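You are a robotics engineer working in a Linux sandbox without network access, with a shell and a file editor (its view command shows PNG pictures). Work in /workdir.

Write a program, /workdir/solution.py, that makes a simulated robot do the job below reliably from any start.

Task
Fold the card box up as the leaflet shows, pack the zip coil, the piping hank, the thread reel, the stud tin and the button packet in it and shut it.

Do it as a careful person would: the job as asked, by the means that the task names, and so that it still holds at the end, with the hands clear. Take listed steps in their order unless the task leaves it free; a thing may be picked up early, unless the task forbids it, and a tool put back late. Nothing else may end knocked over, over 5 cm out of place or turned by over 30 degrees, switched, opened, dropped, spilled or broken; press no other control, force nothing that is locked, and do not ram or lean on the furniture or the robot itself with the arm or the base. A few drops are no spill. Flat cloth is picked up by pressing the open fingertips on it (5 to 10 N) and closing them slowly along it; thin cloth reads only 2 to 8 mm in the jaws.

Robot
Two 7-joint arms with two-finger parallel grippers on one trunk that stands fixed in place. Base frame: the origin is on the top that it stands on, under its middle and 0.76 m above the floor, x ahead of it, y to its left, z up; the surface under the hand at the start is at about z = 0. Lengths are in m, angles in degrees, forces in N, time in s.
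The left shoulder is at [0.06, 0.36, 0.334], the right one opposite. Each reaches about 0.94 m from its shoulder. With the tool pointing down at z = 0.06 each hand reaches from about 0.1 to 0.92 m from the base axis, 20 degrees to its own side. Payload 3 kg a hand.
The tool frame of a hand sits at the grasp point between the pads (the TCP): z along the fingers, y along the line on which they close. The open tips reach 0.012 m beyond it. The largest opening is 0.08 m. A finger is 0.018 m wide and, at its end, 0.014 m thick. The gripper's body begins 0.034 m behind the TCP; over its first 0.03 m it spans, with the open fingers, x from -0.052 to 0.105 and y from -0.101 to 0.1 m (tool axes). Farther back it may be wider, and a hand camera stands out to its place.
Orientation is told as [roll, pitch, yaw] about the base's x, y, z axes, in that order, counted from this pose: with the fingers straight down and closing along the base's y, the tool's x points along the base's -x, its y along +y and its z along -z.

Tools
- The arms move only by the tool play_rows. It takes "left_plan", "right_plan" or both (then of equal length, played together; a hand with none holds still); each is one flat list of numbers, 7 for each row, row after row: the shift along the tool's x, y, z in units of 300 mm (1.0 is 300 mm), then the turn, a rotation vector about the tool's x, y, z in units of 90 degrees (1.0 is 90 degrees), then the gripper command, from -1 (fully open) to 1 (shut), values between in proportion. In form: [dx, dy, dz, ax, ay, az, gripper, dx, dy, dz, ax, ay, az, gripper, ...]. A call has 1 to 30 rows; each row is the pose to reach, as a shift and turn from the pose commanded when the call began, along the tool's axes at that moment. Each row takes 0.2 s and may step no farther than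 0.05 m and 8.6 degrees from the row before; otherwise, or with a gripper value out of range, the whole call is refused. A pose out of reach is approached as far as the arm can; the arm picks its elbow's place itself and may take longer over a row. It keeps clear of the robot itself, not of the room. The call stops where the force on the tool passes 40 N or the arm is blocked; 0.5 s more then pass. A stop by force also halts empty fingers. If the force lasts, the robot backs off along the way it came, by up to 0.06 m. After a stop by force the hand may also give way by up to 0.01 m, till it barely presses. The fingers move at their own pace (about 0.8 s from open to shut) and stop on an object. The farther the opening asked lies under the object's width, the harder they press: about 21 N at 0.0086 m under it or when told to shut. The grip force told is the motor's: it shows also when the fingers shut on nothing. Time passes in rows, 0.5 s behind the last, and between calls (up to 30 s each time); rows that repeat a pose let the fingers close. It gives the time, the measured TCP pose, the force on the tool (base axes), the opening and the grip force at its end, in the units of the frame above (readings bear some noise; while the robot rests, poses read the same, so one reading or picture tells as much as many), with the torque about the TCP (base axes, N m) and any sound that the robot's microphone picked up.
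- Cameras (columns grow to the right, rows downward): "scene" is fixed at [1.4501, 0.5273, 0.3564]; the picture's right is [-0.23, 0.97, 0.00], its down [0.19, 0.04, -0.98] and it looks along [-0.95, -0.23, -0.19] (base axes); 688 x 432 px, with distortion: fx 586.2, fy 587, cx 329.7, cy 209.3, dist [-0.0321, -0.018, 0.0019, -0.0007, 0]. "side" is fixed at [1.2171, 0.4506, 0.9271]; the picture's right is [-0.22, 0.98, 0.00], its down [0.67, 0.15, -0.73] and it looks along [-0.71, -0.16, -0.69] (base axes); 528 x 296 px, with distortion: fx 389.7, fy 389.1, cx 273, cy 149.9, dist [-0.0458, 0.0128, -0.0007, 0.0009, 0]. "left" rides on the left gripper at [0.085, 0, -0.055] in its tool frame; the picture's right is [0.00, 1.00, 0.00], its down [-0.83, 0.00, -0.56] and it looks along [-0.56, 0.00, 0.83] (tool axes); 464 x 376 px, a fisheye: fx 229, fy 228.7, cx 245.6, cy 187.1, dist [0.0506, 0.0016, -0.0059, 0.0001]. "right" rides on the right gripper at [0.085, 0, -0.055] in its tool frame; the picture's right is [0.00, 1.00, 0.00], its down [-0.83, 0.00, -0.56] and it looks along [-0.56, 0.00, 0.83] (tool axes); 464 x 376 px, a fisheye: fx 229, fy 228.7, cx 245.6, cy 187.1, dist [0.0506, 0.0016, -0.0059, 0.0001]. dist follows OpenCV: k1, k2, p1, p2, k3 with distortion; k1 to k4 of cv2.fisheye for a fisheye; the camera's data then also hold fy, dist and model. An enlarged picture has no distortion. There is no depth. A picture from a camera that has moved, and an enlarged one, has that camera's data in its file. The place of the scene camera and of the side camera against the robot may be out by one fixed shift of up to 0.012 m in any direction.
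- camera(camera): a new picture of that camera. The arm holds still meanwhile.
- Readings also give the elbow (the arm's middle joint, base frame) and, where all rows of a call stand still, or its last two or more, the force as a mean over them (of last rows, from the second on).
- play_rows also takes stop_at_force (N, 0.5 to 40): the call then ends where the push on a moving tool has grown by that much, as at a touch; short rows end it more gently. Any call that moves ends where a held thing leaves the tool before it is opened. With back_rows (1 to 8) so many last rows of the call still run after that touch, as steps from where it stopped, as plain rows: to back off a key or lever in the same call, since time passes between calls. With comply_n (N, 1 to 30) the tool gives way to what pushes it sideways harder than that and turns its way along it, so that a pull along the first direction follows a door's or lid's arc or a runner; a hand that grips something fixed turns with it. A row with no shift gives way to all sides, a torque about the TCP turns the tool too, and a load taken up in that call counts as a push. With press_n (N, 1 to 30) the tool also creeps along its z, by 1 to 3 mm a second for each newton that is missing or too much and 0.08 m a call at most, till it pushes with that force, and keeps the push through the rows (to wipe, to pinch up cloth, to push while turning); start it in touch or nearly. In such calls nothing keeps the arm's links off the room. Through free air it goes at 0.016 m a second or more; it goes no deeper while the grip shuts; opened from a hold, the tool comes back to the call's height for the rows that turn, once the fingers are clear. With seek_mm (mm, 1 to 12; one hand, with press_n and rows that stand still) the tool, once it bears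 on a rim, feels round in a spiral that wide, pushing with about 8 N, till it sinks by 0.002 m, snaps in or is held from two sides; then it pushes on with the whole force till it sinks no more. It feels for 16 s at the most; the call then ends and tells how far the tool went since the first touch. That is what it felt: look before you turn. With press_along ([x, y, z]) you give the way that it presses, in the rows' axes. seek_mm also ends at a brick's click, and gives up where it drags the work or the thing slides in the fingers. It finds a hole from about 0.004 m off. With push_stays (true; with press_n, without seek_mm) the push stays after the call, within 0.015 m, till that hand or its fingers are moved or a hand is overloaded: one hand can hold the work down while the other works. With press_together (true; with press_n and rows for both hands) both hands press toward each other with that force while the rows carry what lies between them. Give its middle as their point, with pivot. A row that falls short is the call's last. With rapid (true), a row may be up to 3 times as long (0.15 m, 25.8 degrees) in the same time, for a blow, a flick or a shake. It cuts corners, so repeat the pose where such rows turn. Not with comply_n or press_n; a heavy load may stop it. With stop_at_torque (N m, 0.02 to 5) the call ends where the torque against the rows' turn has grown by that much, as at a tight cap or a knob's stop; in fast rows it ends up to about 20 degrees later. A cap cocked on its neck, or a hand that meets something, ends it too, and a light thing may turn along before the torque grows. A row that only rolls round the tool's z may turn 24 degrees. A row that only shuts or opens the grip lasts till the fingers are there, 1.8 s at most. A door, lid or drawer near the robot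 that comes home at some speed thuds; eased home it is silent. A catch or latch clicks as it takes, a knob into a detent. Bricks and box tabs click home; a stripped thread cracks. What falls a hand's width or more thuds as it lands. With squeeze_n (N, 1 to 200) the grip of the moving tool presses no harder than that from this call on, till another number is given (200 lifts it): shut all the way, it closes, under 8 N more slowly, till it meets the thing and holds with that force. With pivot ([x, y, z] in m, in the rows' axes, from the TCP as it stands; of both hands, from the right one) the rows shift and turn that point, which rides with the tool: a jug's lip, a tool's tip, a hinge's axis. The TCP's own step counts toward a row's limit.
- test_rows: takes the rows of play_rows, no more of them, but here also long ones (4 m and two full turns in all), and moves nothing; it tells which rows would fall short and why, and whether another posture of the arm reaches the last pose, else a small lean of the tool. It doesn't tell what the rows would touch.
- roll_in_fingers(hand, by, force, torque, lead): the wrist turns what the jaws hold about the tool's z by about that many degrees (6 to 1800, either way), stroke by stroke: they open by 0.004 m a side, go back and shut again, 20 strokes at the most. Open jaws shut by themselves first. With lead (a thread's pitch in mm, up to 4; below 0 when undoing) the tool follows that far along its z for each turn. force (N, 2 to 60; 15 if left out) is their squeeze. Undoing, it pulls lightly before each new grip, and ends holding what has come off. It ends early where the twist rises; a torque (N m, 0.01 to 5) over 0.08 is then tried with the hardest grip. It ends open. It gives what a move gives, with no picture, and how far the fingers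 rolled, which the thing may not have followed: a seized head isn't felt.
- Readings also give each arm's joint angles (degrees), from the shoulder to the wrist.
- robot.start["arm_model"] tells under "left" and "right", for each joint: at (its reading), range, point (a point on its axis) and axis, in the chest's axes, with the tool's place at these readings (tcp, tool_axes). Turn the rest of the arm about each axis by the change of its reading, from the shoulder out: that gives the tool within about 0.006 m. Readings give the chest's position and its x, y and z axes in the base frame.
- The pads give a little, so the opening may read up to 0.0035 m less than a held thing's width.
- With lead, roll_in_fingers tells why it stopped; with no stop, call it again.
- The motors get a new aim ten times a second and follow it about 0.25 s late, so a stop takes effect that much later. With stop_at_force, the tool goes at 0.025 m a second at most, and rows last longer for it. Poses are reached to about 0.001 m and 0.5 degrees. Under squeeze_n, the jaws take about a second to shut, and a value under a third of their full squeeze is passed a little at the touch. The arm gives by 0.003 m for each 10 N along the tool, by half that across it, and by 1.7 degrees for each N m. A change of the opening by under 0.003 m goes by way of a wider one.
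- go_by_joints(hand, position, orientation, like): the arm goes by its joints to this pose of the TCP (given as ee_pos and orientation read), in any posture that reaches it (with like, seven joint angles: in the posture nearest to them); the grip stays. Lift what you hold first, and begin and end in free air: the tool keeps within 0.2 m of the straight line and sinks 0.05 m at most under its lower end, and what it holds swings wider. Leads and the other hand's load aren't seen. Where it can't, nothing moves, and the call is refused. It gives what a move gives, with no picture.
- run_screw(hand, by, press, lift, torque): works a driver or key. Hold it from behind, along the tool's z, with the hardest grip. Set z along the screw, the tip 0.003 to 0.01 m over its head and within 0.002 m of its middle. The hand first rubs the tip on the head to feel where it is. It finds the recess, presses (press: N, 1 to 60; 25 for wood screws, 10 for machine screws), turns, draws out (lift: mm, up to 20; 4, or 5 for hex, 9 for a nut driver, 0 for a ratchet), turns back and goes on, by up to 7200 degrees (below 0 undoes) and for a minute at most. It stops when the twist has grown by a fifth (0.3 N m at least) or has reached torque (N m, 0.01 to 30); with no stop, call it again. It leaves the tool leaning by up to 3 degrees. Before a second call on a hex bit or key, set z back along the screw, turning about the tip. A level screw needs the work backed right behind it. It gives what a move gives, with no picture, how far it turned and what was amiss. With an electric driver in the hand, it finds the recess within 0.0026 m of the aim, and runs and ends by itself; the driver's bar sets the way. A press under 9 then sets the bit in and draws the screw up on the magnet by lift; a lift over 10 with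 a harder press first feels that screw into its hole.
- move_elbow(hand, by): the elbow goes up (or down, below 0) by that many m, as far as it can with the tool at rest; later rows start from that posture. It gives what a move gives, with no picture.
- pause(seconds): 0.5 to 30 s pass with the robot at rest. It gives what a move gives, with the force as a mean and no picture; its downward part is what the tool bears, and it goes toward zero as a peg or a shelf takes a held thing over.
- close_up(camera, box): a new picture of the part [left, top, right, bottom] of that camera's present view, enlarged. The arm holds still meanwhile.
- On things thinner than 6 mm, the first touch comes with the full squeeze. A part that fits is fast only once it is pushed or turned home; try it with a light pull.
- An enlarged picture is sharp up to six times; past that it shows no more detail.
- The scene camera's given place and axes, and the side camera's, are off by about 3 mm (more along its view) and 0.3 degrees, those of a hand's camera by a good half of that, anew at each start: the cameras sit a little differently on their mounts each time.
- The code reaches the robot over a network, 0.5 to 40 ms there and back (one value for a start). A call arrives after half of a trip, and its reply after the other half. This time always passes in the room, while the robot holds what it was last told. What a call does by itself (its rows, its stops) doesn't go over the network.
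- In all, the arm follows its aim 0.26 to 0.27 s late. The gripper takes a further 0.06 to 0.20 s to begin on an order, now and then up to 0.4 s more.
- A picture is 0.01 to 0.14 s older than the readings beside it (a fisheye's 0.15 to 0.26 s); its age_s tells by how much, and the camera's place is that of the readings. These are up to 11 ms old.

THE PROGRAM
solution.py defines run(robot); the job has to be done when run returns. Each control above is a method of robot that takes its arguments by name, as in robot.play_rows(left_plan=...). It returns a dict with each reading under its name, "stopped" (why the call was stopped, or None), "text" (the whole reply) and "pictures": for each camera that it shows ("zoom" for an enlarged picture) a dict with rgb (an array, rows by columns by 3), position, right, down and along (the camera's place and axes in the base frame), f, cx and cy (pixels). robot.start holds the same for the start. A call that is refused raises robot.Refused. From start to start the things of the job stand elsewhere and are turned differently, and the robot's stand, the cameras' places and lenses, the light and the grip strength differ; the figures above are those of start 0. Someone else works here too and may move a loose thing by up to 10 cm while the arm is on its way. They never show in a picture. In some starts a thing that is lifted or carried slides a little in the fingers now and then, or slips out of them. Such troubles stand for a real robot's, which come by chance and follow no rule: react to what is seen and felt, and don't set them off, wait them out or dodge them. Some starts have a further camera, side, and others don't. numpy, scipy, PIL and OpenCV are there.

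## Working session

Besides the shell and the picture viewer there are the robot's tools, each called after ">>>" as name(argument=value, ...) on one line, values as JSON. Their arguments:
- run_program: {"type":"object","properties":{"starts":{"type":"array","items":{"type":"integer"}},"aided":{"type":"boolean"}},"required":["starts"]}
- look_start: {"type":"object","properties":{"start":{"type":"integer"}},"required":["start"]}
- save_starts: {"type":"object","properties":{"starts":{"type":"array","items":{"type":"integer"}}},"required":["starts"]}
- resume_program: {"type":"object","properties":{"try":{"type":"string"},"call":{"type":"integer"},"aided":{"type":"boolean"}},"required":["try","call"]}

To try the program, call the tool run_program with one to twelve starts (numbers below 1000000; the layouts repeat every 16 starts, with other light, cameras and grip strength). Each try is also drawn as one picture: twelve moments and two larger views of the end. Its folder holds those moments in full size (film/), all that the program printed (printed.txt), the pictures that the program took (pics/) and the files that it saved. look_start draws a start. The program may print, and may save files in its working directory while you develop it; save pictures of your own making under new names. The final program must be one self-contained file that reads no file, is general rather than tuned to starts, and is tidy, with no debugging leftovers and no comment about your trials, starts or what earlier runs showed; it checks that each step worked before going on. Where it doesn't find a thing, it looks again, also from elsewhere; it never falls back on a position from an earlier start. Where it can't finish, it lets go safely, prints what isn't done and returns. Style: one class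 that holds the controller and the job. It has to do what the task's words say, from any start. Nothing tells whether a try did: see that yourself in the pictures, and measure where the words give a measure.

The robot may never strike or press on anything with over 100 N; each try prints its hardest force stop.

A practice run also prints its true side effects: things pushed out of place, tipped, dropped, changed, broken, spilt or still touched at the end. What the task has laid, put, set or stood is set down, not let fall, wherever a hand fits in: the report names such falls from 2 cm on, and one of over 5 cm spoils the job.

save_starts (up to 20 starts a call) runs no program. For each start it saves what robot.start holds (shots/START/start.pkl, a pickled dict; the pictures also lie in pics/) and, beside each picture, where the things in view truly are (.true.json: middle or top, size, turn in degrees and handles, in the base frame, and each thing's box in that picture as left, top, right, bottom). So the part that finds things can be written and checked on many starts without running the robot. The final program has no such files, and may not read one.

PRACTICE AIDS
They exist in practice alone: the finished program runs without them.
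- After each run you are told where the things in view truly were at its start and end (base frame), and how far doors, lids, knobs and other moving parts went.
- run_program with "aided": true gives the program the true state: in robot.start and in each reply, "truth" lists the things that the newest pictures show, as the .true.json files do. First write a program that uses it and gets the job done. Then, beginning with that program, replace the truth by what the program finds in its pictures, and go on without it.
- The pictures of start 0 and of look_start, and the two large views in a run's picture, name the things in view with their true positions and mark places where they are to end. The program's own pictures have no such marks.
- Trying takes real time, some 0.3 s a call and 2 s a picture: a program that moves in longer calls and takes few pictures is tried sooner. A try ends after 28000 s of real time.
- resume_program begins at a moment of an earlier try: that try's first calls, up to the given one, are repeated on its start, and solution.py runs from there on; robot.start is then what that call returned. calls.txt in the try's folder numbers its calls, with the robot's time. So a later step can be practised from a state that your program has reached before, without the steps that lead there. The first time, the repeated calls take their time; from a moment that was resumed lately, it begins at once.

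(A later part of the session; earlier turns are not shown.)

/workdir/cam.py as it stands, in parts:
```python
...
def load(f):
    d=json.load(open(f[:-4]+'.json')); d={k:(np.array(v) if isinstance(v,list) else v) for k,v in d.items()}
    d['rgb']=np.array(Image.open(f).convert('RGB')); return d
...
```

```bash
cd /workdir; python3 - <<'E'
import cv2,json,numpy as np
a=cv2.imread('shots/6/pics/000_side.png'); b=cv2.imread('shots/6/pics/000_scene.png')
a=cv2.resize(a[60:260,130:430],None,fx=3,fy=3,interpolation=cv2.INTER_CUBIC)
cv2.imwrite('w/m.png',a)
T={}
for c in ('side','scene','left','right'):
    for t in json.load(open(f'shots/6/pics/000_{c}.true.json'))['things']: T[t['name']]=t
for n,t in T.items():
    if not n.startswith('card box '): print(n,{k:v for k,v in t.items() if k in('centre','size','yaw','top')})
import glob
for i in range(16):
    T={}
    for f in glob.glob(f'shots/{i}/pics/*.true.json'):
        for t in json.load(open(f))['things']: T[t['name']]=t
    print(i,[(n,T[n].get('centre'),T[n].get('yaw')) for n in T if n in('card box','notions tray') or 'leaf' in n])
E
tail -n 8 w/six/0_0_l.txt w/six/0.042_0_l.txt; grep -c . w/six/0.08_0_l.txt; grep slide w/six/0.08_0_l.txt
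```

```text
card box {'centre': [0.142, 0.177, 0.002], 'size': [0.203, 0.173, 0.003], 'yaw': 102.0}
zip coil {'centre': [0.477, 0.406, 0.017], 'size': [0.05, 0.05, 0.026], 'yaw': -173.0}
piping hank {'centre': [0.488, 0.316, 0.016], 'size': [0.052, 0.066, 0.024], 'yaw': -173.0}
thread reel {'centre': [0.407, 0.356, 0.018], 'size': [0.038, 0.038, 0.028], 'yaw': -173.0}
stud tin {'centre': [0.423, 0.248, 0.015], 'size': [0.05, 0.05, 0.022], 'yaw': -173.0}
button packet {'centre': [0.5, 0.222, 0.016], 'size': [0.055, 0.04, 0.024], 'yaw': -173.0}
iron heat dial {'centre': [0.82, 0.015, 0.087]}
notions tray {'centre': [0.453, 0.312, 0.006], 'size': [0.16, 0.27, 0.012], 'yaw': -173.0}
swivel cord sleeve {'centre': [0.82, -0.108, 0.094]}
iron {'centre': [0.82, 0.03, 0.084], 'size': [0.28, 0.115, 0.151], 'yaw': -90.0}
leaflet {'centre': [0.313, -0.133, 0.133], 'size': [0.42, 0.193, 0.265], 'yaw': -175.0}
iron rest {'centre': [0.82, 0.035, 0.004], 'size': [0.31, 0.15, 0.008], 'yaw': 90.0}
0 [('card box', [0.252, 0.255, 0.002], 87.0), ('leaflet', [0.301, -0.117, 0.133], 172.0), ('notions tray', [0.559, 0.266, 0.006], 171.0)]
1 [('card box', [0.25, 0.243, 0.002], 95.0), ('leaflet', [0.406, -0.085, 0.133], 166.0), ('notions tray', [0.56, 0.267, 0.006], -3.0)]
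2 [('card box', [0.235, 0.299, 0.002], 91.0), ('notions tray', [0.573, 0.203, 0.006], -179.0), ('leaflet', [0.289, -0.112, 0.133], 171.0)]
3 [('card box', [0.242, 0.189, 0.002], 101.0), ('leaflet', [0.35, -0.107, 0.133], -175.0), ('notions tray', [0.559, 0.185, 0.006], -5.0)]
4 [('card box', [0.279, 0.179, 0.002], 112.0), ('leaflet', [0.391, -0.145, 0.133], 172.0), ('notions tray', [0.571, 0.274, 0.006], -175.0)]
5 [('card box', [0.252, 0.215, 0.002], 62.0), ('notions tray', [0.553, 0.218, 0.006], 2.0), ('leaflet', [0.313, -0.113, 0.133], 166.0)]
6 [('card box', [0.142, 0.177, 0.002], 102.0), ('notions tray', [0.453, 0.312, 0.006], -173.0), ('leaflet', [0.313, -0.133, 0.133], -175.0)]
7 [('card box', [0.264, 0.223, 0.002], 107.0), ('leaflet', [0.324, -0.156, 0.133], 174.0), ('notions tray', [0.651, 0.217, 0.006], 29.0)]
8 [('card box', [0.26, 0.236, 0.002], 61.0), ('leaflet', [0.374, -0.169, 0.133], 166.0), ('notions tray', [0.557, 0.252, 0.006], -174.0)]
9 [('card box', [0.23, 0.189, 0.002], 89.0), ('notions tray', [0.568, 0.257, 0.006], 177.0), ('leaflet', [0.377, -0.113, 0.133], -165.0)]
10 [('card box', [0.253, 0.182, 0.002], 54.0), ('leaflet', [0.398, -0.11, 0.133], -175.0), ('notions tray', [0.552, 0.215, 0.006], -173.0)]
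11 [('card box', [0.243, 0.34, 0.002], 90.0), ('leaflet', [0.277, 0.01, 0.133], 180.0)]
12 [('card box', [0.241, 0.289, 0.002], 104.0), ('leaflet', [0.407, -0.137, 0.133], 170.0), ('notions tray', [0.653, 0.173, 0.006], -110.0)]
13 [('card box', [0.302, 0.236, 0.002], 93.0), ('leaflet', [0.381, -0.038, 0.133], -167.0)]
14 [('card box', [0.271, 0.178, 0.002], 73.0), ('leaflet', [0.328, -0.099, 0.133], -174.0), ('notions tray', [0.653, 0.268, 0.006], 39.0)]
15 [('card box', [0.228, 0.276, 0.002], 93.0), ('leaflet', [0.344, -0.152, 0.133], -161.0), ('notions tray', [0.588, 0.197, 0.006], -143.0)]
==> w/six/0_0_l.txt <==
fold the left side
Stopped: no place was found at which both hands reach the box. Not done: folding the left side, folding the right side, folding the left front ear, folding the right front ear, folding the left back ear, folding the right back ear, folding the front wall, folding the inner wall, folding the tuck, folding the left wing, folding the right wing, folding the back wall, packing, shutting the lid

==> w/six/0.042_0_l.txt <==
  slide [  0.21   0.19 -60.  ] -> [  0.3    0.19 -72.  ] room 0.013 cpu=9
  #62 right works, clear 0.013 [ -4.  -3. 145.] hold [-0.172  0.066  0.018] [ 0. 20. 60.]
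   t=160 cpu=9 [  0.3    0.19 -72.  ]
fold the right front ear
  #74 right works, clear 0.005 [   4.   -3. -145.] hold [-0.222  0.066  0.018] [ 0. 20. 60.]
   t=187 cpu=9 [  0.3    0.19 -72.  ]
fold the left back ear
Stopped: no place was found at which both hands reach the box. Not done: folding the left back ear, folding the right back ear, folding the front wall, folding the inner wall, folding the tuck, folding the left wing, folding the right wing, folding the back wall, packing, shutting the lid
87
  slide [ 0.142  0.177 12.   ] -> [  0.255   0.205 -42.   ] room 0.005 cpu=3
  slide [  0.255   0.205 -42.   ] -> [ 0.33   0.475 72.   ] room 0.011 cpu=6
  slide [ 0.33   0.475 72.   ] -> [ 0.27   0.325 96.   ] room 0.008 cpu=8
  slide [ 0.27   0.325 96.   ] -> [ 0.315  0.325 96.   ] room 0.008 cpu=10
  slide [ 0.315  0.325 96.   ] -> [   0.285    0.355 -102.   ] room 0.010 cpu=14
  slide [   0.285    0.355 -102.   ] -> [ 0.315  0.43  84.   ] room 0.010 cpu=19
    self.slide_box(way)
  File "/workdir/dry6.py", line 2140, in slide_box
    def slide_box(s, way): print('  slide', way[0].round(3), '->', way[-1].round(3), 'room %.3f' % s.room_for_box(way, card_rim(s.angles)).min(), 'cpu=%.0f' % (time.process_time()-s.t0)); super().slide_box(way)
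  File "/workdir/dry6.py", line 1484, in slide_box
```

```bash
cd /workdir; sed -n 160,275p src/4_motion.py
```

```text
        c, s = np.cos(yaw), np.sin(yaw)
        x, y = places[..., :1] + c * rim[:, 0] - s * rim[:, 1], places[..., 1:2] + s * rim[:, 0] + c * rim[:, 1]
        ground = np.stack([x, y, 0 * x], -1)
        room = np.minimum(block_distance(ground, self.leaflet_foot), block_distance(ground + np.outer(rim[:, 2], Z), self.tray))
        up = rim[:, 2] > 0.008
        behind, aside = FOOT["left"][0] - x[..., up], y[..., up] - FOOT["left"][1]
        to_foot = np.hypot(behind - np.clip(behind, 0, 0.1), aside + 0.004) - 0.094
        room[..., up] = np.minimum(room[..., up], np.minimum(to_foot, np.hypot(x[..., up], y[..., up]) - 0.055))
        return np.minimum(np.minimum(room, x + 0.22).min(-1), leeway - self.overhang(places, rim))

    # ---------------------------------------------------------------------------------------------------- postures

    def postures(self, hand, options, place, blocks, step=9.0, most=60, avoid=None):
        """Postures that carry a hand through options of a bundle: arrays of clearance, merit, option and joint path."""
        if not options["options"]:
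            return None
        frame, origin = place_frame(place)
        points, rotations = origin + options["points"] @ frame.T, frame @ options["rotations"]
        palm = points[..., None, :] + SPHERES[PALM, 1:4] @ np.swapaxes(rotations, -1, -2)
        room = np.minimum(self.room_for_spheres(palm, RADII[PALM]),
                          self.room_for_spheres(tip_spheres(points, rotations, options["width"]), 0.012)).min(1)
        if avoid is not None:
            pressed = (points[:, -1, 1] < self.table_edge - 0.015) | (options["width"] == 0.08)
            apart = sphere_gap(palm[:, -1, None, None], RADII[PALM], avoid[..., WRIST, :], RADII[WRIST]).min(2).max(1)
            room = np.where(pressed, np.minimum(room, apart), -1)
        wrist = norm(points - 0.207 * rotations[..., 2] - FOOT[hand] - 0.333 * Z).min(1)
        rank = np.minimum(room, 0.018) + options["merit"] + 0.3 * np.minimum(wrist - 0.3, 0)
        chosen = [i for i in np.argsort(-rank) if room[i] > -0.003 and wrist[i] > 0.19][:most]
        if not chosen:
            return None
        joints, index = solve_arm(hand, points[chosen, 0], rotations[chosen, 0], step)
        index, (low, high) = np.array(chosen)[index], LIMITS[hand]
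        clear, path = np.minimum(room[index], 0.018), np.zeros((len(index), 0, 7))
        for k in range(points.shape[1]):
            if not len(index):
                return None
            if k:
                joints, miss = follow(hand, joints, points[index, k], rotations[index, k])
                clear = np.where(miss > 0.003, -1, clear)
            slack = np.minimum(joints - low, high - joints)
            slack[:, 3] = np.minimum(2 * slack[:, 3], -0.6 - joints[:, 3])
            clear = np.minimum(clear, np.minimum(0.15 * (slack.min(1) - 0.06), self.room_for_arm(hand, arm_spheres(hand, joints), blocks)))
            path, good = np.concatenate([path, joints[:, None]], 1), clear > -0.003
            joints, index, clear, path = joints[good], index[good], clear[good], path[good]
        if not len(index):
            return None
        start = path[:, 0]
        merit = (options["merit"][index] - 0.004 * start[:, 2] ** 2 - 0.002 * np.abs(start[:, 4]) - 0.008 * (np.abs(start[:, 1]) < 0.1)
                 - 0.001 * np.abs(start - self.joints(hand)).sum(1) + self.random.normal(0, 0.0005, len(index)))
        for posture in (q for name, q in self.shunned if name == hand):
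            clear[np.abs(start - posture).max(1) < 0.2] = -0.002
        return clear, merit, index, path

    def plan_hand(self, hand, work, hold, place, job):
        """The best postures for `hand` to do the work while the other one holds, or keeps away if `hold` is None."""
        other, states = OTHER[hand], job["states"]
        blocks = self.card_blocks(place, states, 0.075)
        found = self.postures(hand, work, place, [] if job.get("moves with the lid") else blocks)
        if found is None:
            return None
        clear, merit, index, path = found
        best = []
        for i in np.argsort(-clear - merit):
            if len(best) < 10 and all(np.abs(path[i, 0] - path[j, 0]).max() > 0.45 for j in best):
                best.append(i)
        spheres = arm_spheres(hand, path[best])
        if hold is None:
            idle = np.vstack([self.joints(other), PARKED[other]])
            room = np.minimum(self.room_in_passing(other, idle, self.card_blocks(place, states)) + 0.01, 0.018)
            partner = room, np.r_[0.006, 0, 0, 0], None, idle[:, None]
        else:
            partner = self.postures(other, hold, place, blocks, 15.0, 36, spheres)
            if partner is None:
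                return None
        partner_spheres, plan = arm_spheres(other, partner[3]), None
        for i, poses in zip(best, spheres):
            both, alive = np.minimum(partner[0], clear[i]), np.arange(len(partner[0]))
            for pose, k in [(pose, -1) for pose in poses[::-1]] + [(poses[k and -1], k) for k in range(partner[3].shape[1] - 1)]:
                alive = alive[both[alive] + merit[i] + partner[1][alive] > (plan["score"] if plan else -0.1)]
                if len(alive):
                    both[alive] = np.minimum(both[alive], sphere_gap(partner_spheres[alive, k], RADII, pose, RADII))
            score = both[alive] + merit[i] + partner[1][alive] + 5 * np.minimum(both[alive], 0)
            if len(alive) and (plan is None or score.max() > plan["score"]):
                j = alive[score.argmax()]
                plan = dict(score=score.max(), clear=both[j], hand=hand, work=work["options"][index[i]],
                            hold=hold and hold["options"][partner[2][j]], postures={hand: path[i, 0], other: partner[3][j, 0]})
        return plan

    def plan_job(self, job, place):
        if not self.supported(job, place):
            return None
        plans = [self.plan_hand(hand, work, hold, place, job)
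                 for work, hold in job["pairs"] for hand in job.get("hands", HANDS)]
        plan = max((p for p in plans if p and p["clear"] > 0), key=lambda p: p["score"], default=None)
        return plan if plan and ("needs" not in job or job["needs"](place)) else None

    def plan_alone(self, options, width=0.0, hands=HANDS, place=None):
        """The best way for one hand to follow one of the options, which are given in the base frame."""
        place = self.place if place is None else place
        frame, origin = place_frame(place)
        local = [dict(o, poses=[(frame.T @ (p - origin), frame.T @ r) for p, r in o["poses"]]) for o in options]
        return self.plan_job(dict(pairs=[(bundle(local, width), None)], states=[self.angles], hands=hands), place)

    # ------------------------------------------------------------------------------------------------------ travel

    def room_in_passing(self, hand, joints, blocks, other=None):
        spheres, tool = arm_spheres(hand, joints), joint_frames(hand, joints)[:, 7]
        room = self.room_for_arm(hand, spheres, ())
        if other is not None:
            room = np.minimum(room, sphere_gap(spheres, RADII, arm_spheres(OTHER[hand], other), RADII))
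        tips = tip_spheres(tool[:, :3, 3], tool[:, :3, :3], self.opening[hand])
        centres, radii = np.concatenate([spheres[:, WRIST], tips], 1), np.r_[RADII[WRIST], np.full(4, 0.036 if hand in self.gripping else 0.016)]
        room = np.minimum(room, np.minimum(self.room_for_spheres(tips, 0.016), (centres[..., 2] - radii).min(-1) - 0.045))
        for block in blocks:
            room = np.minimum(room, (block_distance(centres, block) - radii).min(-1) - 0.01)
        return room
```

```bash
cd /workdir; cat src/2_card.py
```

```text
# -------------------------------------------------------------------------------------------------------------- card

def rectangle(x0, x1, y0, y1):
    return [(x0, y0), (x1, y0), (x1, y1), (x0, y1)]


def blank():
    """The panels of the flat blank, in mm: parent, a point of the crease, the way out from it, outline."""
    panels = {"floor": (None, (0, 0), (1, 0), rectangle(-86.5, 86.5, -101.5, 101.5)),
              "front wall": ("floor", (86.5, 0), (1, 0), rectangle(86.5, 139.5, -102.7, 102.7)),
              "wall top": ("front wall", (139.5, 0), (1, 0), rectangle(139.5, 146.5, -98, 98)),
              "inner wall": ("wall top", (146.5, 0), (1, 0), rectangle(146.5, 197, -96.3, 96.3)),
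              "back wall": ("floor", (-86.5, 0), (-1, 0), rectangle(-139.5, -86.5, -102, 102)),
              "lid": ("back wall", (-139.5, 0), (-1, 0), rectangle(-302.5, -139.5, -97.3, 97.3)),
              "tuck": ("lid", (-302.5, 0), (-1, 0), [(-302.5, -92), (-302.5, 92), (-348, 81.5), (-348, -81.5)])}
    for side, s in (("left", -1), ("right", 1)):
        panels[f"{side} side"] = ("floor", (0, 101.5 * s), (0, s), rectangle(-83.5, 83.5, 101.5 * s, 154 * s))
        outline = [(-146, 97.3), (-296, 97.3), (-279, 141.7), (-194, 141.7), (-169, 127.5), (-152, 112.5)]
        panels[f"{side} wing"] = ("lid", (-238, 97.3 * s), (0, s), [(x, y * s) for x, y in outline])
        for end, e in (("front", 1), ("back", -1)):
            outline = [(83.5, 105), (142.5, 105), (142.5, 142.2), (123.5, 152.2), (83.5, 152.2)]
            panels[f"{side} {end} ear"] = (f"{side} side", (83.5 * e, 128.7 * s), (e, 0), [(x * e, y * s) for x, y in outline])
    return {name: (parent, np.r_[point, 1.5] / 1000, np.r_[way, 0.0], np.array(outline) / 1000)
            for name, (parent, point, way, outline) in panels.items()}


PANELS = blank()
SIDES = ("left side", "right side")
CARD = 0.003
WALL = 0.053
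BOUNDS = {name: (np.r_[outline.min(0), 0], np.r_[outline.max(0), CARD]) for name, (*_, outline) in PANELS.items()}
# The front wall is raised by the edge of a panel farther out: the second crease and that panel.
CHAINS = {"front wall": ("wall top", "inner wall")}
SLOT_X, SLOT_SPAN = 0.0808, 0.074
EARS = ("left front ear", "right front ear", "left back ear", "right back ear")
# The folds in their order: how far the hand takes each, how the card then comes to rest, and the least that will do.
# The tuck is left springy, since it is its pressure on the inner wall that keeps the lid shut.
FOLDS = ([(name, 176, {name: 88}, 72) for name in SIDES] + [(name, 150, {name: 76}, 60) for name in EARS[:2]]
         + [(name, 125, {name: 90}, 83) for name in EARS[2:]]
         + [("front wall", 115, {"front wall": 44, "wall top": 13, "inner wall": 0}, 30),
            ("inner wall", 180, {"wall top": 82, "inner wall": 98, **dict.fromkeys(("front wall", *SIDES, *EARS[:2]), 90)}, 80),
            ("tuck", 118, {"tuck": 60}, 50), ("left wing", 182, {"left wing": 92}, 89), ("right wing", 182, {"right wing": 92}, 89),
            ("back wall", 74, {"back wall": 24}, 18)])
OVERFOLD, SPRUNG, LEAST = ({fold[0]: fold[i] for fold in FOLDS} for i in (1, 2, 3))
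# How a panel and those that it hangs on may stand after it has been worked on.
GUESSES = {"tuck": [(60, 0, 22), (55, 20, 42), (52, 24, 70), (48, 46, 51), (48, 65, 80)], "inner wall": [(0, 33, 2), (60, 54, 52), (108, 70, 90)]}


def panel_frames(angles):
    """Rotation and shift of every panel in the box's frame."""
    frames = {}
    for name, (parent, point, way, _) in PANELS.items():
        if parent is None:
            frames[name] = np.eye(3), np.zeros(3)
        else:
            fold, (rotation, shift) = turn((way[1], -way[0], 0), angles.get(name, 0)), frames[parent]
            frames[name] = rotation @ fold, shift + rotation @ (point - fold @ point)
    return frames


def raised_blocks(angles):
    return {name: (rotation, shift, *BOUNDS[name]) for name, (rotation, shift) in panel_frames(angles).items()
            if rotation[2, 2] < 0.995}


def crease(name, angles):
    """A point of a panel's crease, the crease's axis, and the way out and the normal that the panel has unfolded."""
    parent, point, way, _ = PANELS[name]
    rotation, shift = panel_frames(angles)[parent]
    return shift + rotation @ point, rotation @ cross(way, Z), rotation @ way, rotation @ Z


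def reach_of(name):
    """How far the edge by which a panel is raised lies from its crease."""
    _, point, way, _ = PANELS[name]
    return ((PANELS[CHAINS.get(name, (name,))[-1]][3] - point[:2]) @ way[:2]).max()


def card_rim(angles):
    """Points along the edges of all panels."""
    points = []
    for name, (rotation, shift) in panel_frames(angles).items():
        outline = np.c_[PANELS[name][3], np.full(len(PANELS[name][3]), CARD / 2)]
        for a, b in zip(outline, np.roll(outline, -1, 0)):
            points.append(shift + np.linspace(a, b, int(norm(b - a) / 0.028) + 1, endpoint=False) @ rotation.T)
    return np.vstack(points)


def hand_room(points, rotation, width, blocks, touched=()):
    """Clearance of the hand from the table and from raised panels; the fingers may meet those in `touched`."""
    cloud = np.vstack([BODY, finger_points(width)]) @ rotation.T
    body = np.arange(len(cloud)) < len(BODY)
    room = points[..., 2] + cloud[body, 2].min() - 0.004
    for name, (frame, shift, low, high) in blocks.items():
        top = shift[2] + np.maximum(frame[2] * low, frame[2] * high).sum()
        near = (cloud[:, 2] + points[..., 2].min() < top + 0.012) & (body | (name not in touched))
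        if near.any():
            room = np.minimum(room, block_distance(points[..., None, :] + cloud[near], (frame, shift, low, high)).min(-1))
    return room


def first_touch(cloud, way, name, angles):
    """How far the points go along a way till they meet a panel (NaN if they pass it)."""
    (rotation, shift), (low, high) = panel_frames(angles)[name], BOUNDS[name]
    local, way = (cloud - shift) @ rotation, way @ rotation
    way = np.where(np.abs(way) < 1e-9, 1e-9, way)
    a, b = (low - local) / way, (high - local) / way
    enter, leave = np.minimum(a, b).max(1), np.maximum(a, b).min(1)
    return enter[enter <= leave].min() if (enter <= leave).any() else np.nan


# ------------------------------------------------------------------------------------------------ how folds are made

def option(poses, merit, **details):
    """One way for a hand to do a step: it comes down on the first of the poses, passes through the others and rises."""
    first, last = ([(above(point), rotation)] for point, rotation in (poses[0], poses[-1]))
    return dict(poses=first + poses + last * (len(poses) > 1), merit=merit, **details)


def bundle(options, width=0.0):
    return dict(options=options, width=width, merit=np.array([o["merit"] for o in options]),
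                points=np.array([[p for p, _ in o["poses"]] for o in options]),
                rotations=np.array([[r for _, r in o["poses"]] for o in options]))


def hold_options(spots, states, yaws=range(0, 360, 45)):
    """Shut fingers pressing the card on the table at one of the spots (x, y, merit), clear of the card in all states.

    A side that stands loose may be leaned outwards a little.
    """
    blocks = [raised_blocks({**state, **{side: 70 for side in SIDES if 70 < state[side] == states[0][side] and states[0]["front wall"] < 80}})
              for state in states]
    options = []
    for rotation, lean in leanings(yaws, (-35, -20, 0, 20, 35), (0, -14, 14) if "tuck" in blocks[0] else (0,)):
        points = np.array([(x, y, CARD) for x, y, _ in spots]) - lowest_point(SHUT_FINGERS @ rotation.T)
        rooms = np.min([hand_room(points, rotation, 0, b) for b in blocks], 0)
        merits = np.minimum(hand_room(points, rotation, 0, raised_blocks(states[0])) - 0.002, 0) + np.minimum(rooms, 0.01) - 0.0002 * lean
        options += [option([(point, rotation)], spot[2] + merit) for point, room, merit, spot in zip(points, rooms, merits, spots) if room > 0.004]
    return bundle(options)


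def clamp_options(states, spots):
    """Jaws that pinch a side wall at one of the spots (x, y, merit) and lean out of the way of the lid."""
    options, blocks = [], [raised_blocks(state) for state in states]
    for (x, y, merit), flip, lean in itertools.product(spots, (1, -1), (0, 15, 30, 42, 54)):
        pose = np.array([x, y, 0.043]), turn(Y, lean) @ pointing_down(flip * Y)
        room = min(hand_room(pose[0] + np.outer((-0.005, 0, 0.005), Y), pose[1], 0.01, b, (SIDES[y > 0],)).min() for b in blocks)
        if room > 0.003:
            options.append(option([pose], merit + min(room, 0.01), pinch=True))
    return bundle(options, 0.03)


def flap_state(angles, name, angle):
    if name in CHAINS:
        return {**angles, CHAINS[name][1]: 0, name: min(angle, 90), CHAINS[name][0]: max(angle - 90, 0)}
    return {**angles, name: angle}


def straightened(angles, name):
    """Takes a wall and the panels beyond it for one straight flap with the same outer edge."""
    bend = 0.52 * angles["wall top"] + 0.46 * angles["inner wall"]
    return flap_state(angles, name, angles[name] + bend * (name in CHAINS))


def edge_height(name, angle):
    a = np.radians(angle)
    return CARD / 2 + reach_of(name) * np.sin(a) - CARD / 2 * np.cos(a)


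def flap_pose(angles, name, style, angle):
    """The pose of the shut hand when it has pushed a flap up by its edge, and then over, to that angle."""
    point, axis, out, _ = crease(name, angles)
    lean = style["lean"] * np.interp(angle, [45, 110], [style["scoop"], 1])
    rotation, along = turn(axis, -lean) @ style["upright"], style["along"]
    cloud = SHUT_FINGERS @ rotation.T
    sole = cloud[SHUT_FINGERS[:, 2] > TIP - 0.0001]
    lead = lowest_point(sole[sole @ out < (sole @ out).min() + 0.001])
    foot, length, a = (point + axis * along) * [1, 1, 0], reach_of(name), np.radians(angle)
    state, panel = flap_state(angles, name, angle), CHAINS.get(name, (name,))[-1]
    if name in CHAINS and angle > 90:
        radial, normal = Z * np.sin(a) + out * np.cos(a), out * np.sin(a) - Z * np.cos(a)
        return foot + Z * (WALL + CARD / 2) + radial * (length - WALL - 0.014) + normal * 0.002 - lead, rotation
    deepest = 0.016 if name in CHAINS else 0.009
    bite = np.interp(angle, [33, 55], [min(edge_height(name, angles[name]) - 0.0005, deepest), deepest])
    height = min(edge_height(name, min(angle, 90)) - bite, length - 0.0125)
    lever = length - np.interp(angle, [135, 165], [0.011, 0.011 if name in SIDES else 0.018 - 0.0006 * lean])
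    pressed = CARD / 2 + lever * np.sin(a)
    if angle > 90:
        height = min(height, pressed)
    if angle <= 120:
        start = foot + out * (length + 0.05) + Z * height - lead
        return start - out * first_touch(start + cloud - Z * 0.0005, -out, panel, state), rotation
    start = foot + out * lever * np.cos(a) * min(1, height / pressed) + Z * 0.1 - lead
    return start - Z * first_touch(start + cloud, -Z, panel, state), rotation


def flap_job(angles, name):
    """Raising a flat flap: one pair of bundles for each point of its edge, the holder in line with it.

    Where the wall top has given way instead of the front wall, the fingers lean and scoop under the raised edge.
    """
    (point, axis, out, _), goal = crease(name, angles), OVERFOLD[name]
    alongs, backs, asides = {"side": ((-0.055, 0, 0.055), (0.1, 0.135, 0.168), (0,)),
                             "wall": ((-0.055, 0, 0.055), (0.125, 0.145, 0.16), (-0.02, 0, 0.02)),
                             "tuck": ((-0.05, 0, 0.05), (0.125, 0.145), (-0.035, 0, 0.035)),
                             "wing": ((0,), (0.1, 0.13, 0.16), (-0.015, 0, 0.015))}[name.split()[-1]]
    keys = (45, 90, (90 + goal) / 2)[:2 + (name in CHAINS)]
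    keys = [angles[name]] + [key for key in keys if key > angles[name] + 5] + [goal]
    states = [flap_state(angles, name, key) for key in keys]
    blocks = [raised_blocks(state) for state in states]
    touched = [other for other in PANELS if name in (other, PANELS[other][0])] + list(CHAINS.get(name, ())) + ["tuck"]
    rotations = [(turn(out, lean) @ pointing_down(flip * axis), -0.0002 * abs(lean))
                 for flip in (1, -1) for lean in (-15, -8, 0, 8, 15)]
    if name not in CHAINS:
        rotations += [(turn(out, lean) @ pointing_down(flip * out), -0.0002 * abs(lean) - 0.008)
                      for flip in (1, -1) for lean in (-40, -30, -15, 0, 15, 30, 40)]
    pairs, scoop = [], int(name in CHAINS and angles[name] > 13)
    leans = (26, 35) if scoop else (0, 15, 32) if name in CHAINS else (0,) if name in SIDES else (0, 15)
    for along in alongs:
        options = []
        for (upright, merit), lean in itertools.product(rotations, leans):
            style = dict(upright=upright, along=along, lean=lean, scoop=scoop)
            poses = [flap_pose(angles, name, style, key) for key in keys]
            poses[0] = poses[0][0] + out * 0.006, poses[0][1]
            if np.isfinite([p for p, _ in poses]).all():
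                room = min(hand_room(*pose, 0, b, touched) for pose, b in zip(poses, blocks))
                if room > 0.002:
                    options.append(option(poses + poses[-3:-2], merit + min(room, 0.01), style=style))
        held = [(*(point + axis * (along + aside) - out * back)[:2], -0.2 * abs(aside) - 0.05 * back) for back in backs for aside in asides]
        pairs.append((bundle(options), hold_options(held, states)))
    return dict(pairs=pairs, states=states + [flap_state(angles, name, angle) for angle in (20, 70) if angle > angles[name]],
                yaws=(50, 999) if PANELS[name][0] == "lid" else (-999, 999))


def ear_state(angles, name, angle, side_angle=85):
    return {**angles, name: angle, PANELS[name][0]: side_angle}


def ear_pose(angles, name, style, angle, side_angle=85):
    """The pose of the hand that pinches an ear by its top edge and so also holds its side nearly upright."""
    side, point, way, _ = PANELS[name]
    (rotation, shift), up = panel_frames(ear_state(angles, name, angle, side_angle))[name], PANELS[side][2]
    axes = np.stack([cross(style["flip"] * Z, -up), style["flip"] * Z, -up], 1) @ turn(Y, style["lean"])
    return shift + rotation @ (point + 0.044 * way + 0.017 * up), rotation @ axes


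def crimp_pose(name, style, ahead, inward):
    """The pose of jaws that straddle a side wall, so far ahead of a back ear's crease and so far inside the wall."""
    side, point, *_ = PANELS[name]
    return np.array([point[0] + ahead, 0, 0.042]) + PANELS[side][2] * (0.1015 - inward), ear_pose({}, name, style, 0, 90)[1]


def ear_job(angles, name):
    keys = np.linspace(min(angles[name], 80), OVERFOLD[name], 5)
    states = [ear_state(angles, name, key) for key in keys]
    blocks = [raised_blocks(state) for state in states]
    options = []
    for flip, lean in itertools.product((1, -1), (-14, 0, 14)):
        style = dict(flip=flip, lean=lean)
        poses = [ear_pose(angles, name, style, key) for key in keys]
        if name in EARS[2:]:
            poses += [poses[2], crimp_pose(name, style, -0.04, 0.015), crimp_pose(name, style, 0.033, 0)]
        if min(hand_room(*pose, CARD, b, (name, PANELS[name][0])) for pose, b in zip(poses, blocks + blocks[2:])) > 0.002:
            options.append(option(poses + poses[-2 if name in EARS[2:] else -3:][:1], -0.0005 * abs(lean), style=style))
    hinge = crease(name, angles)[0][:2]
    flat = [x for x, panel in ((-0.22, "lid"), (-0.17, "lid"), (-0.115, "back wall"), (-0.05, "floor"), (0, "floor"), (0.05, "floor"),
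                               (0.115, "front wall"), (0.17, "inner wall")) if panel not in blocks[0]]
    spots = [(x, y, 0) for x in flat for y in (-0.07, 0, 0.07) if 0.16 < norm(hinge - (x, y)) < 0.32]
    return dict(pairs=[(bundle(options, 0.05), hold_options(spots, states[::4], range(0, 360, 60)))], states=states[::2])


def jaw_pose(upright, along, x, z, width, tilt=0):
    """The pose of a hand across the front wall whose pad nearer the lid has its lower edge at (x, z); lengths in mm."""
    lean = turn(Y, -tilt)
    return (np.array([x, along, z]) + lean[:, 0] * width / 2) / 1000 + lean[:, 2] * TIP, lean @ upright


def squeeze_pose(upright, along, width, tilt):
    """The pose of jaws whose outer pad backs the front wall. Tilted, they draw the inner wall upwards as they close."""
    c, s = np.cos(np.radians(tilt)), np.sin(np.radians(tilt))
    return jaw_pose(upright, along, 88 - width * c + 17.5 * s, 42 - width * s - 17.5 * c, width, tilt)


def roll_path(angles):
    """The way (x, z, opening) of the jaw that raises the front wall and takes the inner wall over the ears and down.

    It first presses close to the creases, so that the wall top's gives way before the inner wall's does. Once both
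    have given way, the open jaws straddle the walls, set the outer one upright and close.
    """
    over = [(76, 57, 64), (74, 55, 64), (54, 56, 64), (52, 45, 56), (52, 42, 39), (54, 30, 37), (58, 21, 33)]
    wall, top, inner = (angles[name] for name in ("front wall", "wall top", "inner wall"))
    if top + inner > 85:
        rear = np.clip(23 + 53 * np.cos(np.radians(wall)), 30, 62)
        return [(rear, 70, 80), (rear, 28, 80)] + [(x, 28 - x / 8, 90 - x) for x in range(10, 59, 8)]
    walls, bends = np.radians(np.linspace(wall, 90, 6)), np.radians([0, top, top + inner])
    if top + inner < 35:
        x, z = 86.5 + np.cos(walls[:, None] + bends) @ (53, 7, 51) + 14.5, np.sin(walls[:, None] + bends) @ (53, 7, 51) - 17
        rise = [(x[0] + 12, z[0], 64), *zip(x, z, [64] * 6), (94, 78, 64), (87, 74, 64), (81, 68, 64)]
    else:
        a = np.c_[walls, walls + np.radians(min(top + 0.7 * inner, 95))]
        x, z = 86.5 + np.cos(a) @ (53, 20) + 14.5, 1.5 + np.sin(a) @ (53, 20) + 1.5
        rise = [(x[0] + 12, z[0] + 10, 64), *zip(x, z, [64] * 6)][:-1]
    return rise + over


def roll_job(angles):
    path, options = roll_path(angles), []
    for flip, along in itertools.product((1, -1), (-20, 0, 20)):
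        upright = pointing_down(flip * X)
        poses = [jaw_pose(upright, along, *path[i]) for i in (0, len(path) // 3, -4)]
        poses += [squeeze_pose(upright, along, 41, 22), jaw_pose(upright, along, 83.5, 10, 0)]
        options.append(option(poses, -abs(along) * 0.0001, along=along))
    state = flap_state(angles, "front wall", 180)
    spots = [(x, y, 0.05 * x - 0.1 * abs(y)) for x in (-0.23, -0.17, -0.115) for y in (-0.06, 0, 0.06)]
    return dict(pairs=[(bundle(options, 0.064), hold_options(spots, [state]))], states=[state], pressed=(0.09,))


def lift_pose(angles, wing, style, angle):
    """The pose of the hand that lifts the lid by a wing, which may turn in its jaws."""
    rotation, shift = panel_frames({**angles, "back wall": angle, "lid": 0, wing: 92})[wing]
    lean = turn(rotation @ cross(PANELS[wing][2], Z), 2) @ turn(Y, np.interp(angle, [0, OVERFOLD["back wall"]], style["leans"]))
    return shift + rotation @ (PANELS[wing][1] + 0.042 * PANELS[wing][2] - 0.035 * X), lean @ pointing_down(style["flip"] * Y)


def lift_job(angles):
    """Raising the back wall with the lid; the holder stands on the side of the wing that is lifted if it can."""
    keys = np.linspace(angles["back wall"], OVERFOLD["back wall"], 4)
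    states = [{**angles, "back wall": key} for key in keys]
    pairs = []
    for wing, y in (("left wing", -0.1015), ("right wing", 0.1015)):
        options = []
        for flip, leans in itertools.product((1, -1), itertools.product((-25, -10, 5), (19, 26))):
            style = dict(flip=flip, leans=leans)
            poses = [lift_pose(angles, wing, style, key) for key in keys]
            if min(hand_room(*pose, CARD, raised_blocks(state), (wing,)) for pose, state in zip(poses, states)) > 0.002:
                options.append(option(poses + poses[1:2], -0.0001 * leans[0], style=style, wing=wing))
        spots = [(x, y, -0.1 * x) for x in (-0.025, -0.005, 0.015)] + [(x, -y, -0.1 * x - 0.006) for x in (-0.025, -0.005)]
        pairs.append((bundle(options, 0.04), clamp_options(states, spots)))
    return {"pairs": pairs, "states": states, "moves with the lid": True}


def fold_job(angles, name):
    special = {"inner wall": roll_job, "back wall": lift_job}
    return special[name](angles) if name in special else (ear_job if name in EARS else flap_job)(angles, name)


def lid_spot(wall, lid, tilt, radius, ahead, up):
    """Where (x, z, tilt) the open hand is when its point so far ahead of the rear pad and up meets the lid at a radius."""
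    rotation, shift = panel_frames({"back wall": wall, "lid": lid})["lid"]
    x, _, z = 1000 * shift + rotation @ (-139.5 - radius, 0, 0) - turn(Y, -tilt) @ (ahead, 0, up)
    return x, max(z, 6), tilt


def hook_spot(lid, x=-89.5, z=44):
    """Where the open hand is whose rear finger backs the back wall while its front finger keeps the lid at an angle."""
    a = np.radians(lid)
    return x, z, 90 - lid + np.degrees(np.arcsin((1.5 + (54.5 - z) * np.sin(a) + (x + 86.5) * np.cos(a)) / 80))


def lid_slope(angles):
    """The angle at which the lid's edge stands, seen from the crease of the back wall."""
    a = np.radians([angles["back wall"], angles["back wall"] + angles["lid"]])
    return np.degrees(np.arctan2(np.sin(a) @ (53, 165), np.cos(a) @ (53, 165)))


def raising_path(angles):
    """The end of the hand's body raises lid and back wall; the front finger breaks the lid's crease and slides up the lid.

    Where that crease is soft already, the back wall lags behind, so the finger first gets under it and sets it upright.
    """
    path = []
    for wall in np.linspace(np.clip(lid_slope(angles) - 8, 18, 74), 90, 19):
        tilt = np.clip(1.1 * (wall - 21), 0, 43)
        radius, up = (165.5, 66) if wall + tilt < 90 else (np.interp(wall + tilt, [90, 133], [146, 128]), 47)
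        path.append(lid_spot(wall, 0, tilt, radius, 140, up))
    if angles["lid"] < 10:
        path += [lid_spot(90, lid, 43, 62, 94.5, 0) for lid in (6, 12, 18)]
    else:
        path += [(-220, 6, 18), (-198, 6, 19), (-176, 6, 26)]
        path += [lid_spot(88, min(angles["lid"] + 7 + radius / 5, 44), tilt, radius, 94.5, 0) for radius, tilt in ((0, 30), (20, 34), (55, 42))]
    behind_tuck = 1000 * card_rim(angles)[:, 0].min() - 154
    return [(min(path[0][0] - 12, behind_tuck), *path[0][1:])] + path + [hook_spot(48)]


# The other hand first keeps the box from sliding, then pushes the tuck's edge over the inner wall with the end of its body.
BRACING = [(126, 14, 0), (112.5, 14, 0)]
TUCKING = [(182, 45, 0)] + [(122.7 + 50.5 * np.sin(a), max(62.6 + 50.5 * np.cos(a), 13.2), 0) for a in np.radians(np.linspace(113, 168, 8))]


def shut_pose(style, x, z, tilt):
    return jaw_pose(*style, x, z, 80, tilt)


def shut_job(angles):
    pairs, path = [], raising_path(angles)
    for along in (0, -35, 35):
        styles = [(pointing_down(flip * X), along) for flip in (1, -1)]
        pair = []
        for spots in ([path[i] for i in (0, 6, 11, 19, 20, -1)] + [hook_spot(65), hook_spot(76)], [BRACING[1], TUCKING[-1], TUCKING[0]]):
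            poses = [[shut_pose(style, *spot) for spot in spots] for style in styles]
            pair.append(bundle([dict(poses=[(above(p[0][0], 0.175 if spots[0][0] < 0 else 0.115), p[0][1])] + p, style=style,
                                     merit=-0.0001 * abs(along)) for p, style in zip(poses, styles)], 0.08))
        pairs.append(pair)
    states = [angles] + [{**angles, "back wall": wall, "lid": lid} for wall, lid in ((55, 0), (90, 0), (90, 16), (90, 32), (90, 48))]
    return {"pairs": pairs, "states": states, "pressed": (-0.06, 0.07), "moves with the lid": True}


# What is packed, in order: its width between the jaws, its other side (None if it is round), its height, its spot in the box.
GOODS = {"thread reel": (0.038, None, 0.028, (-0.001, 0.012)),
         "piping hank": (0.052, 0.066, 0.024, (-0.037, -0.043)),
         "button packet": (0.055, 0.040, 0.024, (-0.048, 0.041)),
         "zip coil": (0.050, None, 0.026, (0.041, -0.043)),
         "stud tin": (0.050, None, 0.022, (0.041, 0.043))}
GRIP_HEIGHT = 0.024


def thing_distance(points, name, place):
    """How far points lie from a thing's side."""
    width, length = GOODS[name][:2]
    local = (points[:, :2] - place[:2]) @ turn(Z, place[2])[:2, :2]
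    return norm(np.maximum(np.abs(local) - (length / 2, width / 2), 0)) if length else norm(local) - width / 2


def pack_job(angles, name, packed):
    """Setting a thing down in the box. Only the left hand reaches all of the tray; near its own foot it has to lean."""
    width, length, height, spot = GOODS[name]
    options, blocks = [], raised_blocks(angles)
    for other in packed:
        half = np.array([GOODS[other][1] or GOODS[other][0], GOODS[other][0], 0]) / 2
        blocks[other] = np.eye(3), np.r_[GOODS[other][3], CARD], -half, half + Z * GOODS[other][2]
    foot = np.array([(x * (length or 0.8 * width) / 2, y * width / 2, -GRIP_HEIGHT) for x in (1, -1) for y in (1, -1)])
    for flip, pitch, roll in itertools.product((1, -1), (0, -14, 14), (0, -10, 10, -19, 19)):
        tilt = turn(X, roll) @ turn(Y, pitch)
        rotation, point = tilt @ pointing_down(flip * Y), np.r_[spot, CARD] - tilt[2] @ foot[(foot @ tilt[2]).argmin()] * Z
        point[:2] += tilt[:2, 2] * (GRIP_HEIGHT - height / 2)
        rooms = [hand_room(point + Z * rise, rotation, width + 0.009, blocks, packed) for rise in (0, 0.003, 0.045, 0.09)]
        if min(rooms[1:]) > 0.002:
            options.append(option([(point + Z * 0.003 * (rooms[0] < 0.002), rotation)], -0.0008 * np.hypot(pitch, roll)))
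    return dict(pairs=[(bundle(options, 0.06), None)], states=[angles], hands=("left",), yaws=(-115, 115))


def grip_options(angles):
    """Grips by which the box can be slid: across the two slots while it is flat, then on a wall."""
    grips, firm = [], angles["inner wall"] > 80
    if max(angles["left side"], angles["right side"]) < 55:
        for rotation, lean in leanings((0, 180), (-42, -33, 33, 42)):
            point = np.array([SLOT_X, 0, CARD]) - lowest_point(finger_points(0.079, 0.003) @ rotation.T)
            grips.append(dict(pose=(point, rotation), merit=0, panels=("floor",), width=0.079))
    for name in [side for side in SIDES if angles[side] >= 55] + (["front wall"] if firm else []):
        point, axis, out, _ = crease(name, angles)
        inwards, panels = turn(axis, 0 if firm else 2.5), (name,) if name in SIDES else (name, *CHAINS[name], *EARS[:2])
        point = point + inwards @ Z * (0.047 if firm else 0.042) - out * 0.0035 * (name in CHAINS)
        for along, flip, lean in itertools.product((-0.04, 0, 0.04), (1, -1), (-30, -15, 0, 15, 30)):
            grips.append(dict(pose=(point + axis * along - Z * 0.0001 * firm * abs(lean), inwards @ turn(out, lean) @ pointing_down(flip * out)),
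                              merit=-0.0002 * abs(lean), panels=panels, width=0.04))
    blocks = raised_blocks(angles)
    return [g for g in grips if hand_room(*g["pose"], g["width"], blocks, g["panels"]) > 0.002]
```

```bash
cd /workdir; sed -n 28,80p fake.py; cat dryall.sh; grep -n "TRAY_RIM" -A3 src/3_sight.py | head -40; tail -qn1 w/f/*.txt
```

```text
    def camera(s,**k): return dict(s.st)
    close_up=pause=camera
A=S.Aided
EDGE=[.439,.485,.44,.436,.437,.437,.50,.44,.44,.433,.436,.535,.44,.49,.435,.44]
def survey(s):
    T=s.T; b=T['card box']; s.place=np.array([*b['centre'][:2],(b['yaw']-90+180)%360-180]); s.table_edge=EDGE[int(sys.argv[1])%16]
    t=T['leaflet']; frame,origin=S.place_frame(np.r_[(t['centre']-S.turn(S.Z,t['yaw'])@S.Y*.094)[:2],t['yaw']])
    s.leaflet = frame @ S.turn(S.X, 60), origin, np.array([-0.21, 0, -0.004]), np.array([0.21, 0.305, 0.004]); s.leaflet_foot = frame, origin, np.array([-0.21, 0, -1]), np.array([0.21, 0.19, 1])
    t=T['piping hank']; s.set_tray(np.r_[T['notions tray']['centre'][:2] if 'notions tray' in T else (t['centre']+S.turn(S.Z,t['yaw'])@[.036,0,0])[:2],t['yaw']])
    s.goods={n:np.r_[T[n]['centre'][:2],T[n]['yaw']+90] for n in S.GOODS}
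A.survey=survey; A.find_tray=lambda s,*a:None; A.peak=lambda s,*a:None; A.push=lambda s,*a,**k:True; A.view=lambda s,*a,**k:None; A.holds=lambda s,n:True
def find_thing(s,name,views,centre,spread):
    if spread==.025 and name in s.goods: del s.goods[name]; s.packed[name]=np.r_[S.GOODS[name][3],0]
    return True
A.find_thing=find_thing
def measure(s,names=(),hands=None):
    if not names: return
    if hands: s.angles[names[0]]=8; return
    if 'side' in ' '.join(names) and len(names)==1:
        for e in S.EARS:
            if e.split()[0]==names[0].split()[0]: s.angles[e]=-35
    if 'back ear' in ' '.join(names): s.angles[names[0]]=90
    print('   t=%.0f cpu=%.0f'%(s.readings['time'],time.process_time()-s.t0),s.place.round(3))
A.measure=measure
if __name__=='__main__':
    S.FULL=len(sys.argv)>2; S.run(Fake(int(sys.argv[1])))
#!/bin/sh
export OMP_NUM_THREADS=1 OPENBLAS_NUM_THREADS=1
cat src/[1-8]*.py aid.py e_main.py > dry.py; rm -f w/f/*
echo ${@:-0 1 2 3 4 5 6 7 8 9 10 11 12 13 14 15} | tr ' ' '\n' | xargs -P ${P:-2} -I{} sh -c 'timeout 900 python3 -u fake.py {} > w/f/{}.txt 2>&1'
335:TRAY_RIM = frame_points(78, 133, 12, 11) / 1000
336-
337-
338-def rim_contrast(views, places):
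--
340:    points, score = placed(np.vstack([TRAY_RIM + k * np.sign(TRAY_RIM) * (np.abs(TRAY_RIM) > [0.0779, 0.1329, 1]) - abs(k) * Z
341-                                      for k in (0, 0.004, -0.004)]), places), 0
342-    for view in views:
343-        top, outer, inner = np.split(sample(view, project(view, points)), 3, 1)
The box is folded, packed and shut.
The box is folded, packed and shut.
The box is folded, packed and shut.
The box is folded, packed and shut.
The box is folded, packed and shut.
The box is folded, packed and shut.
The box is folded, packed and shut.
fold the back wall
fold the right wing
```

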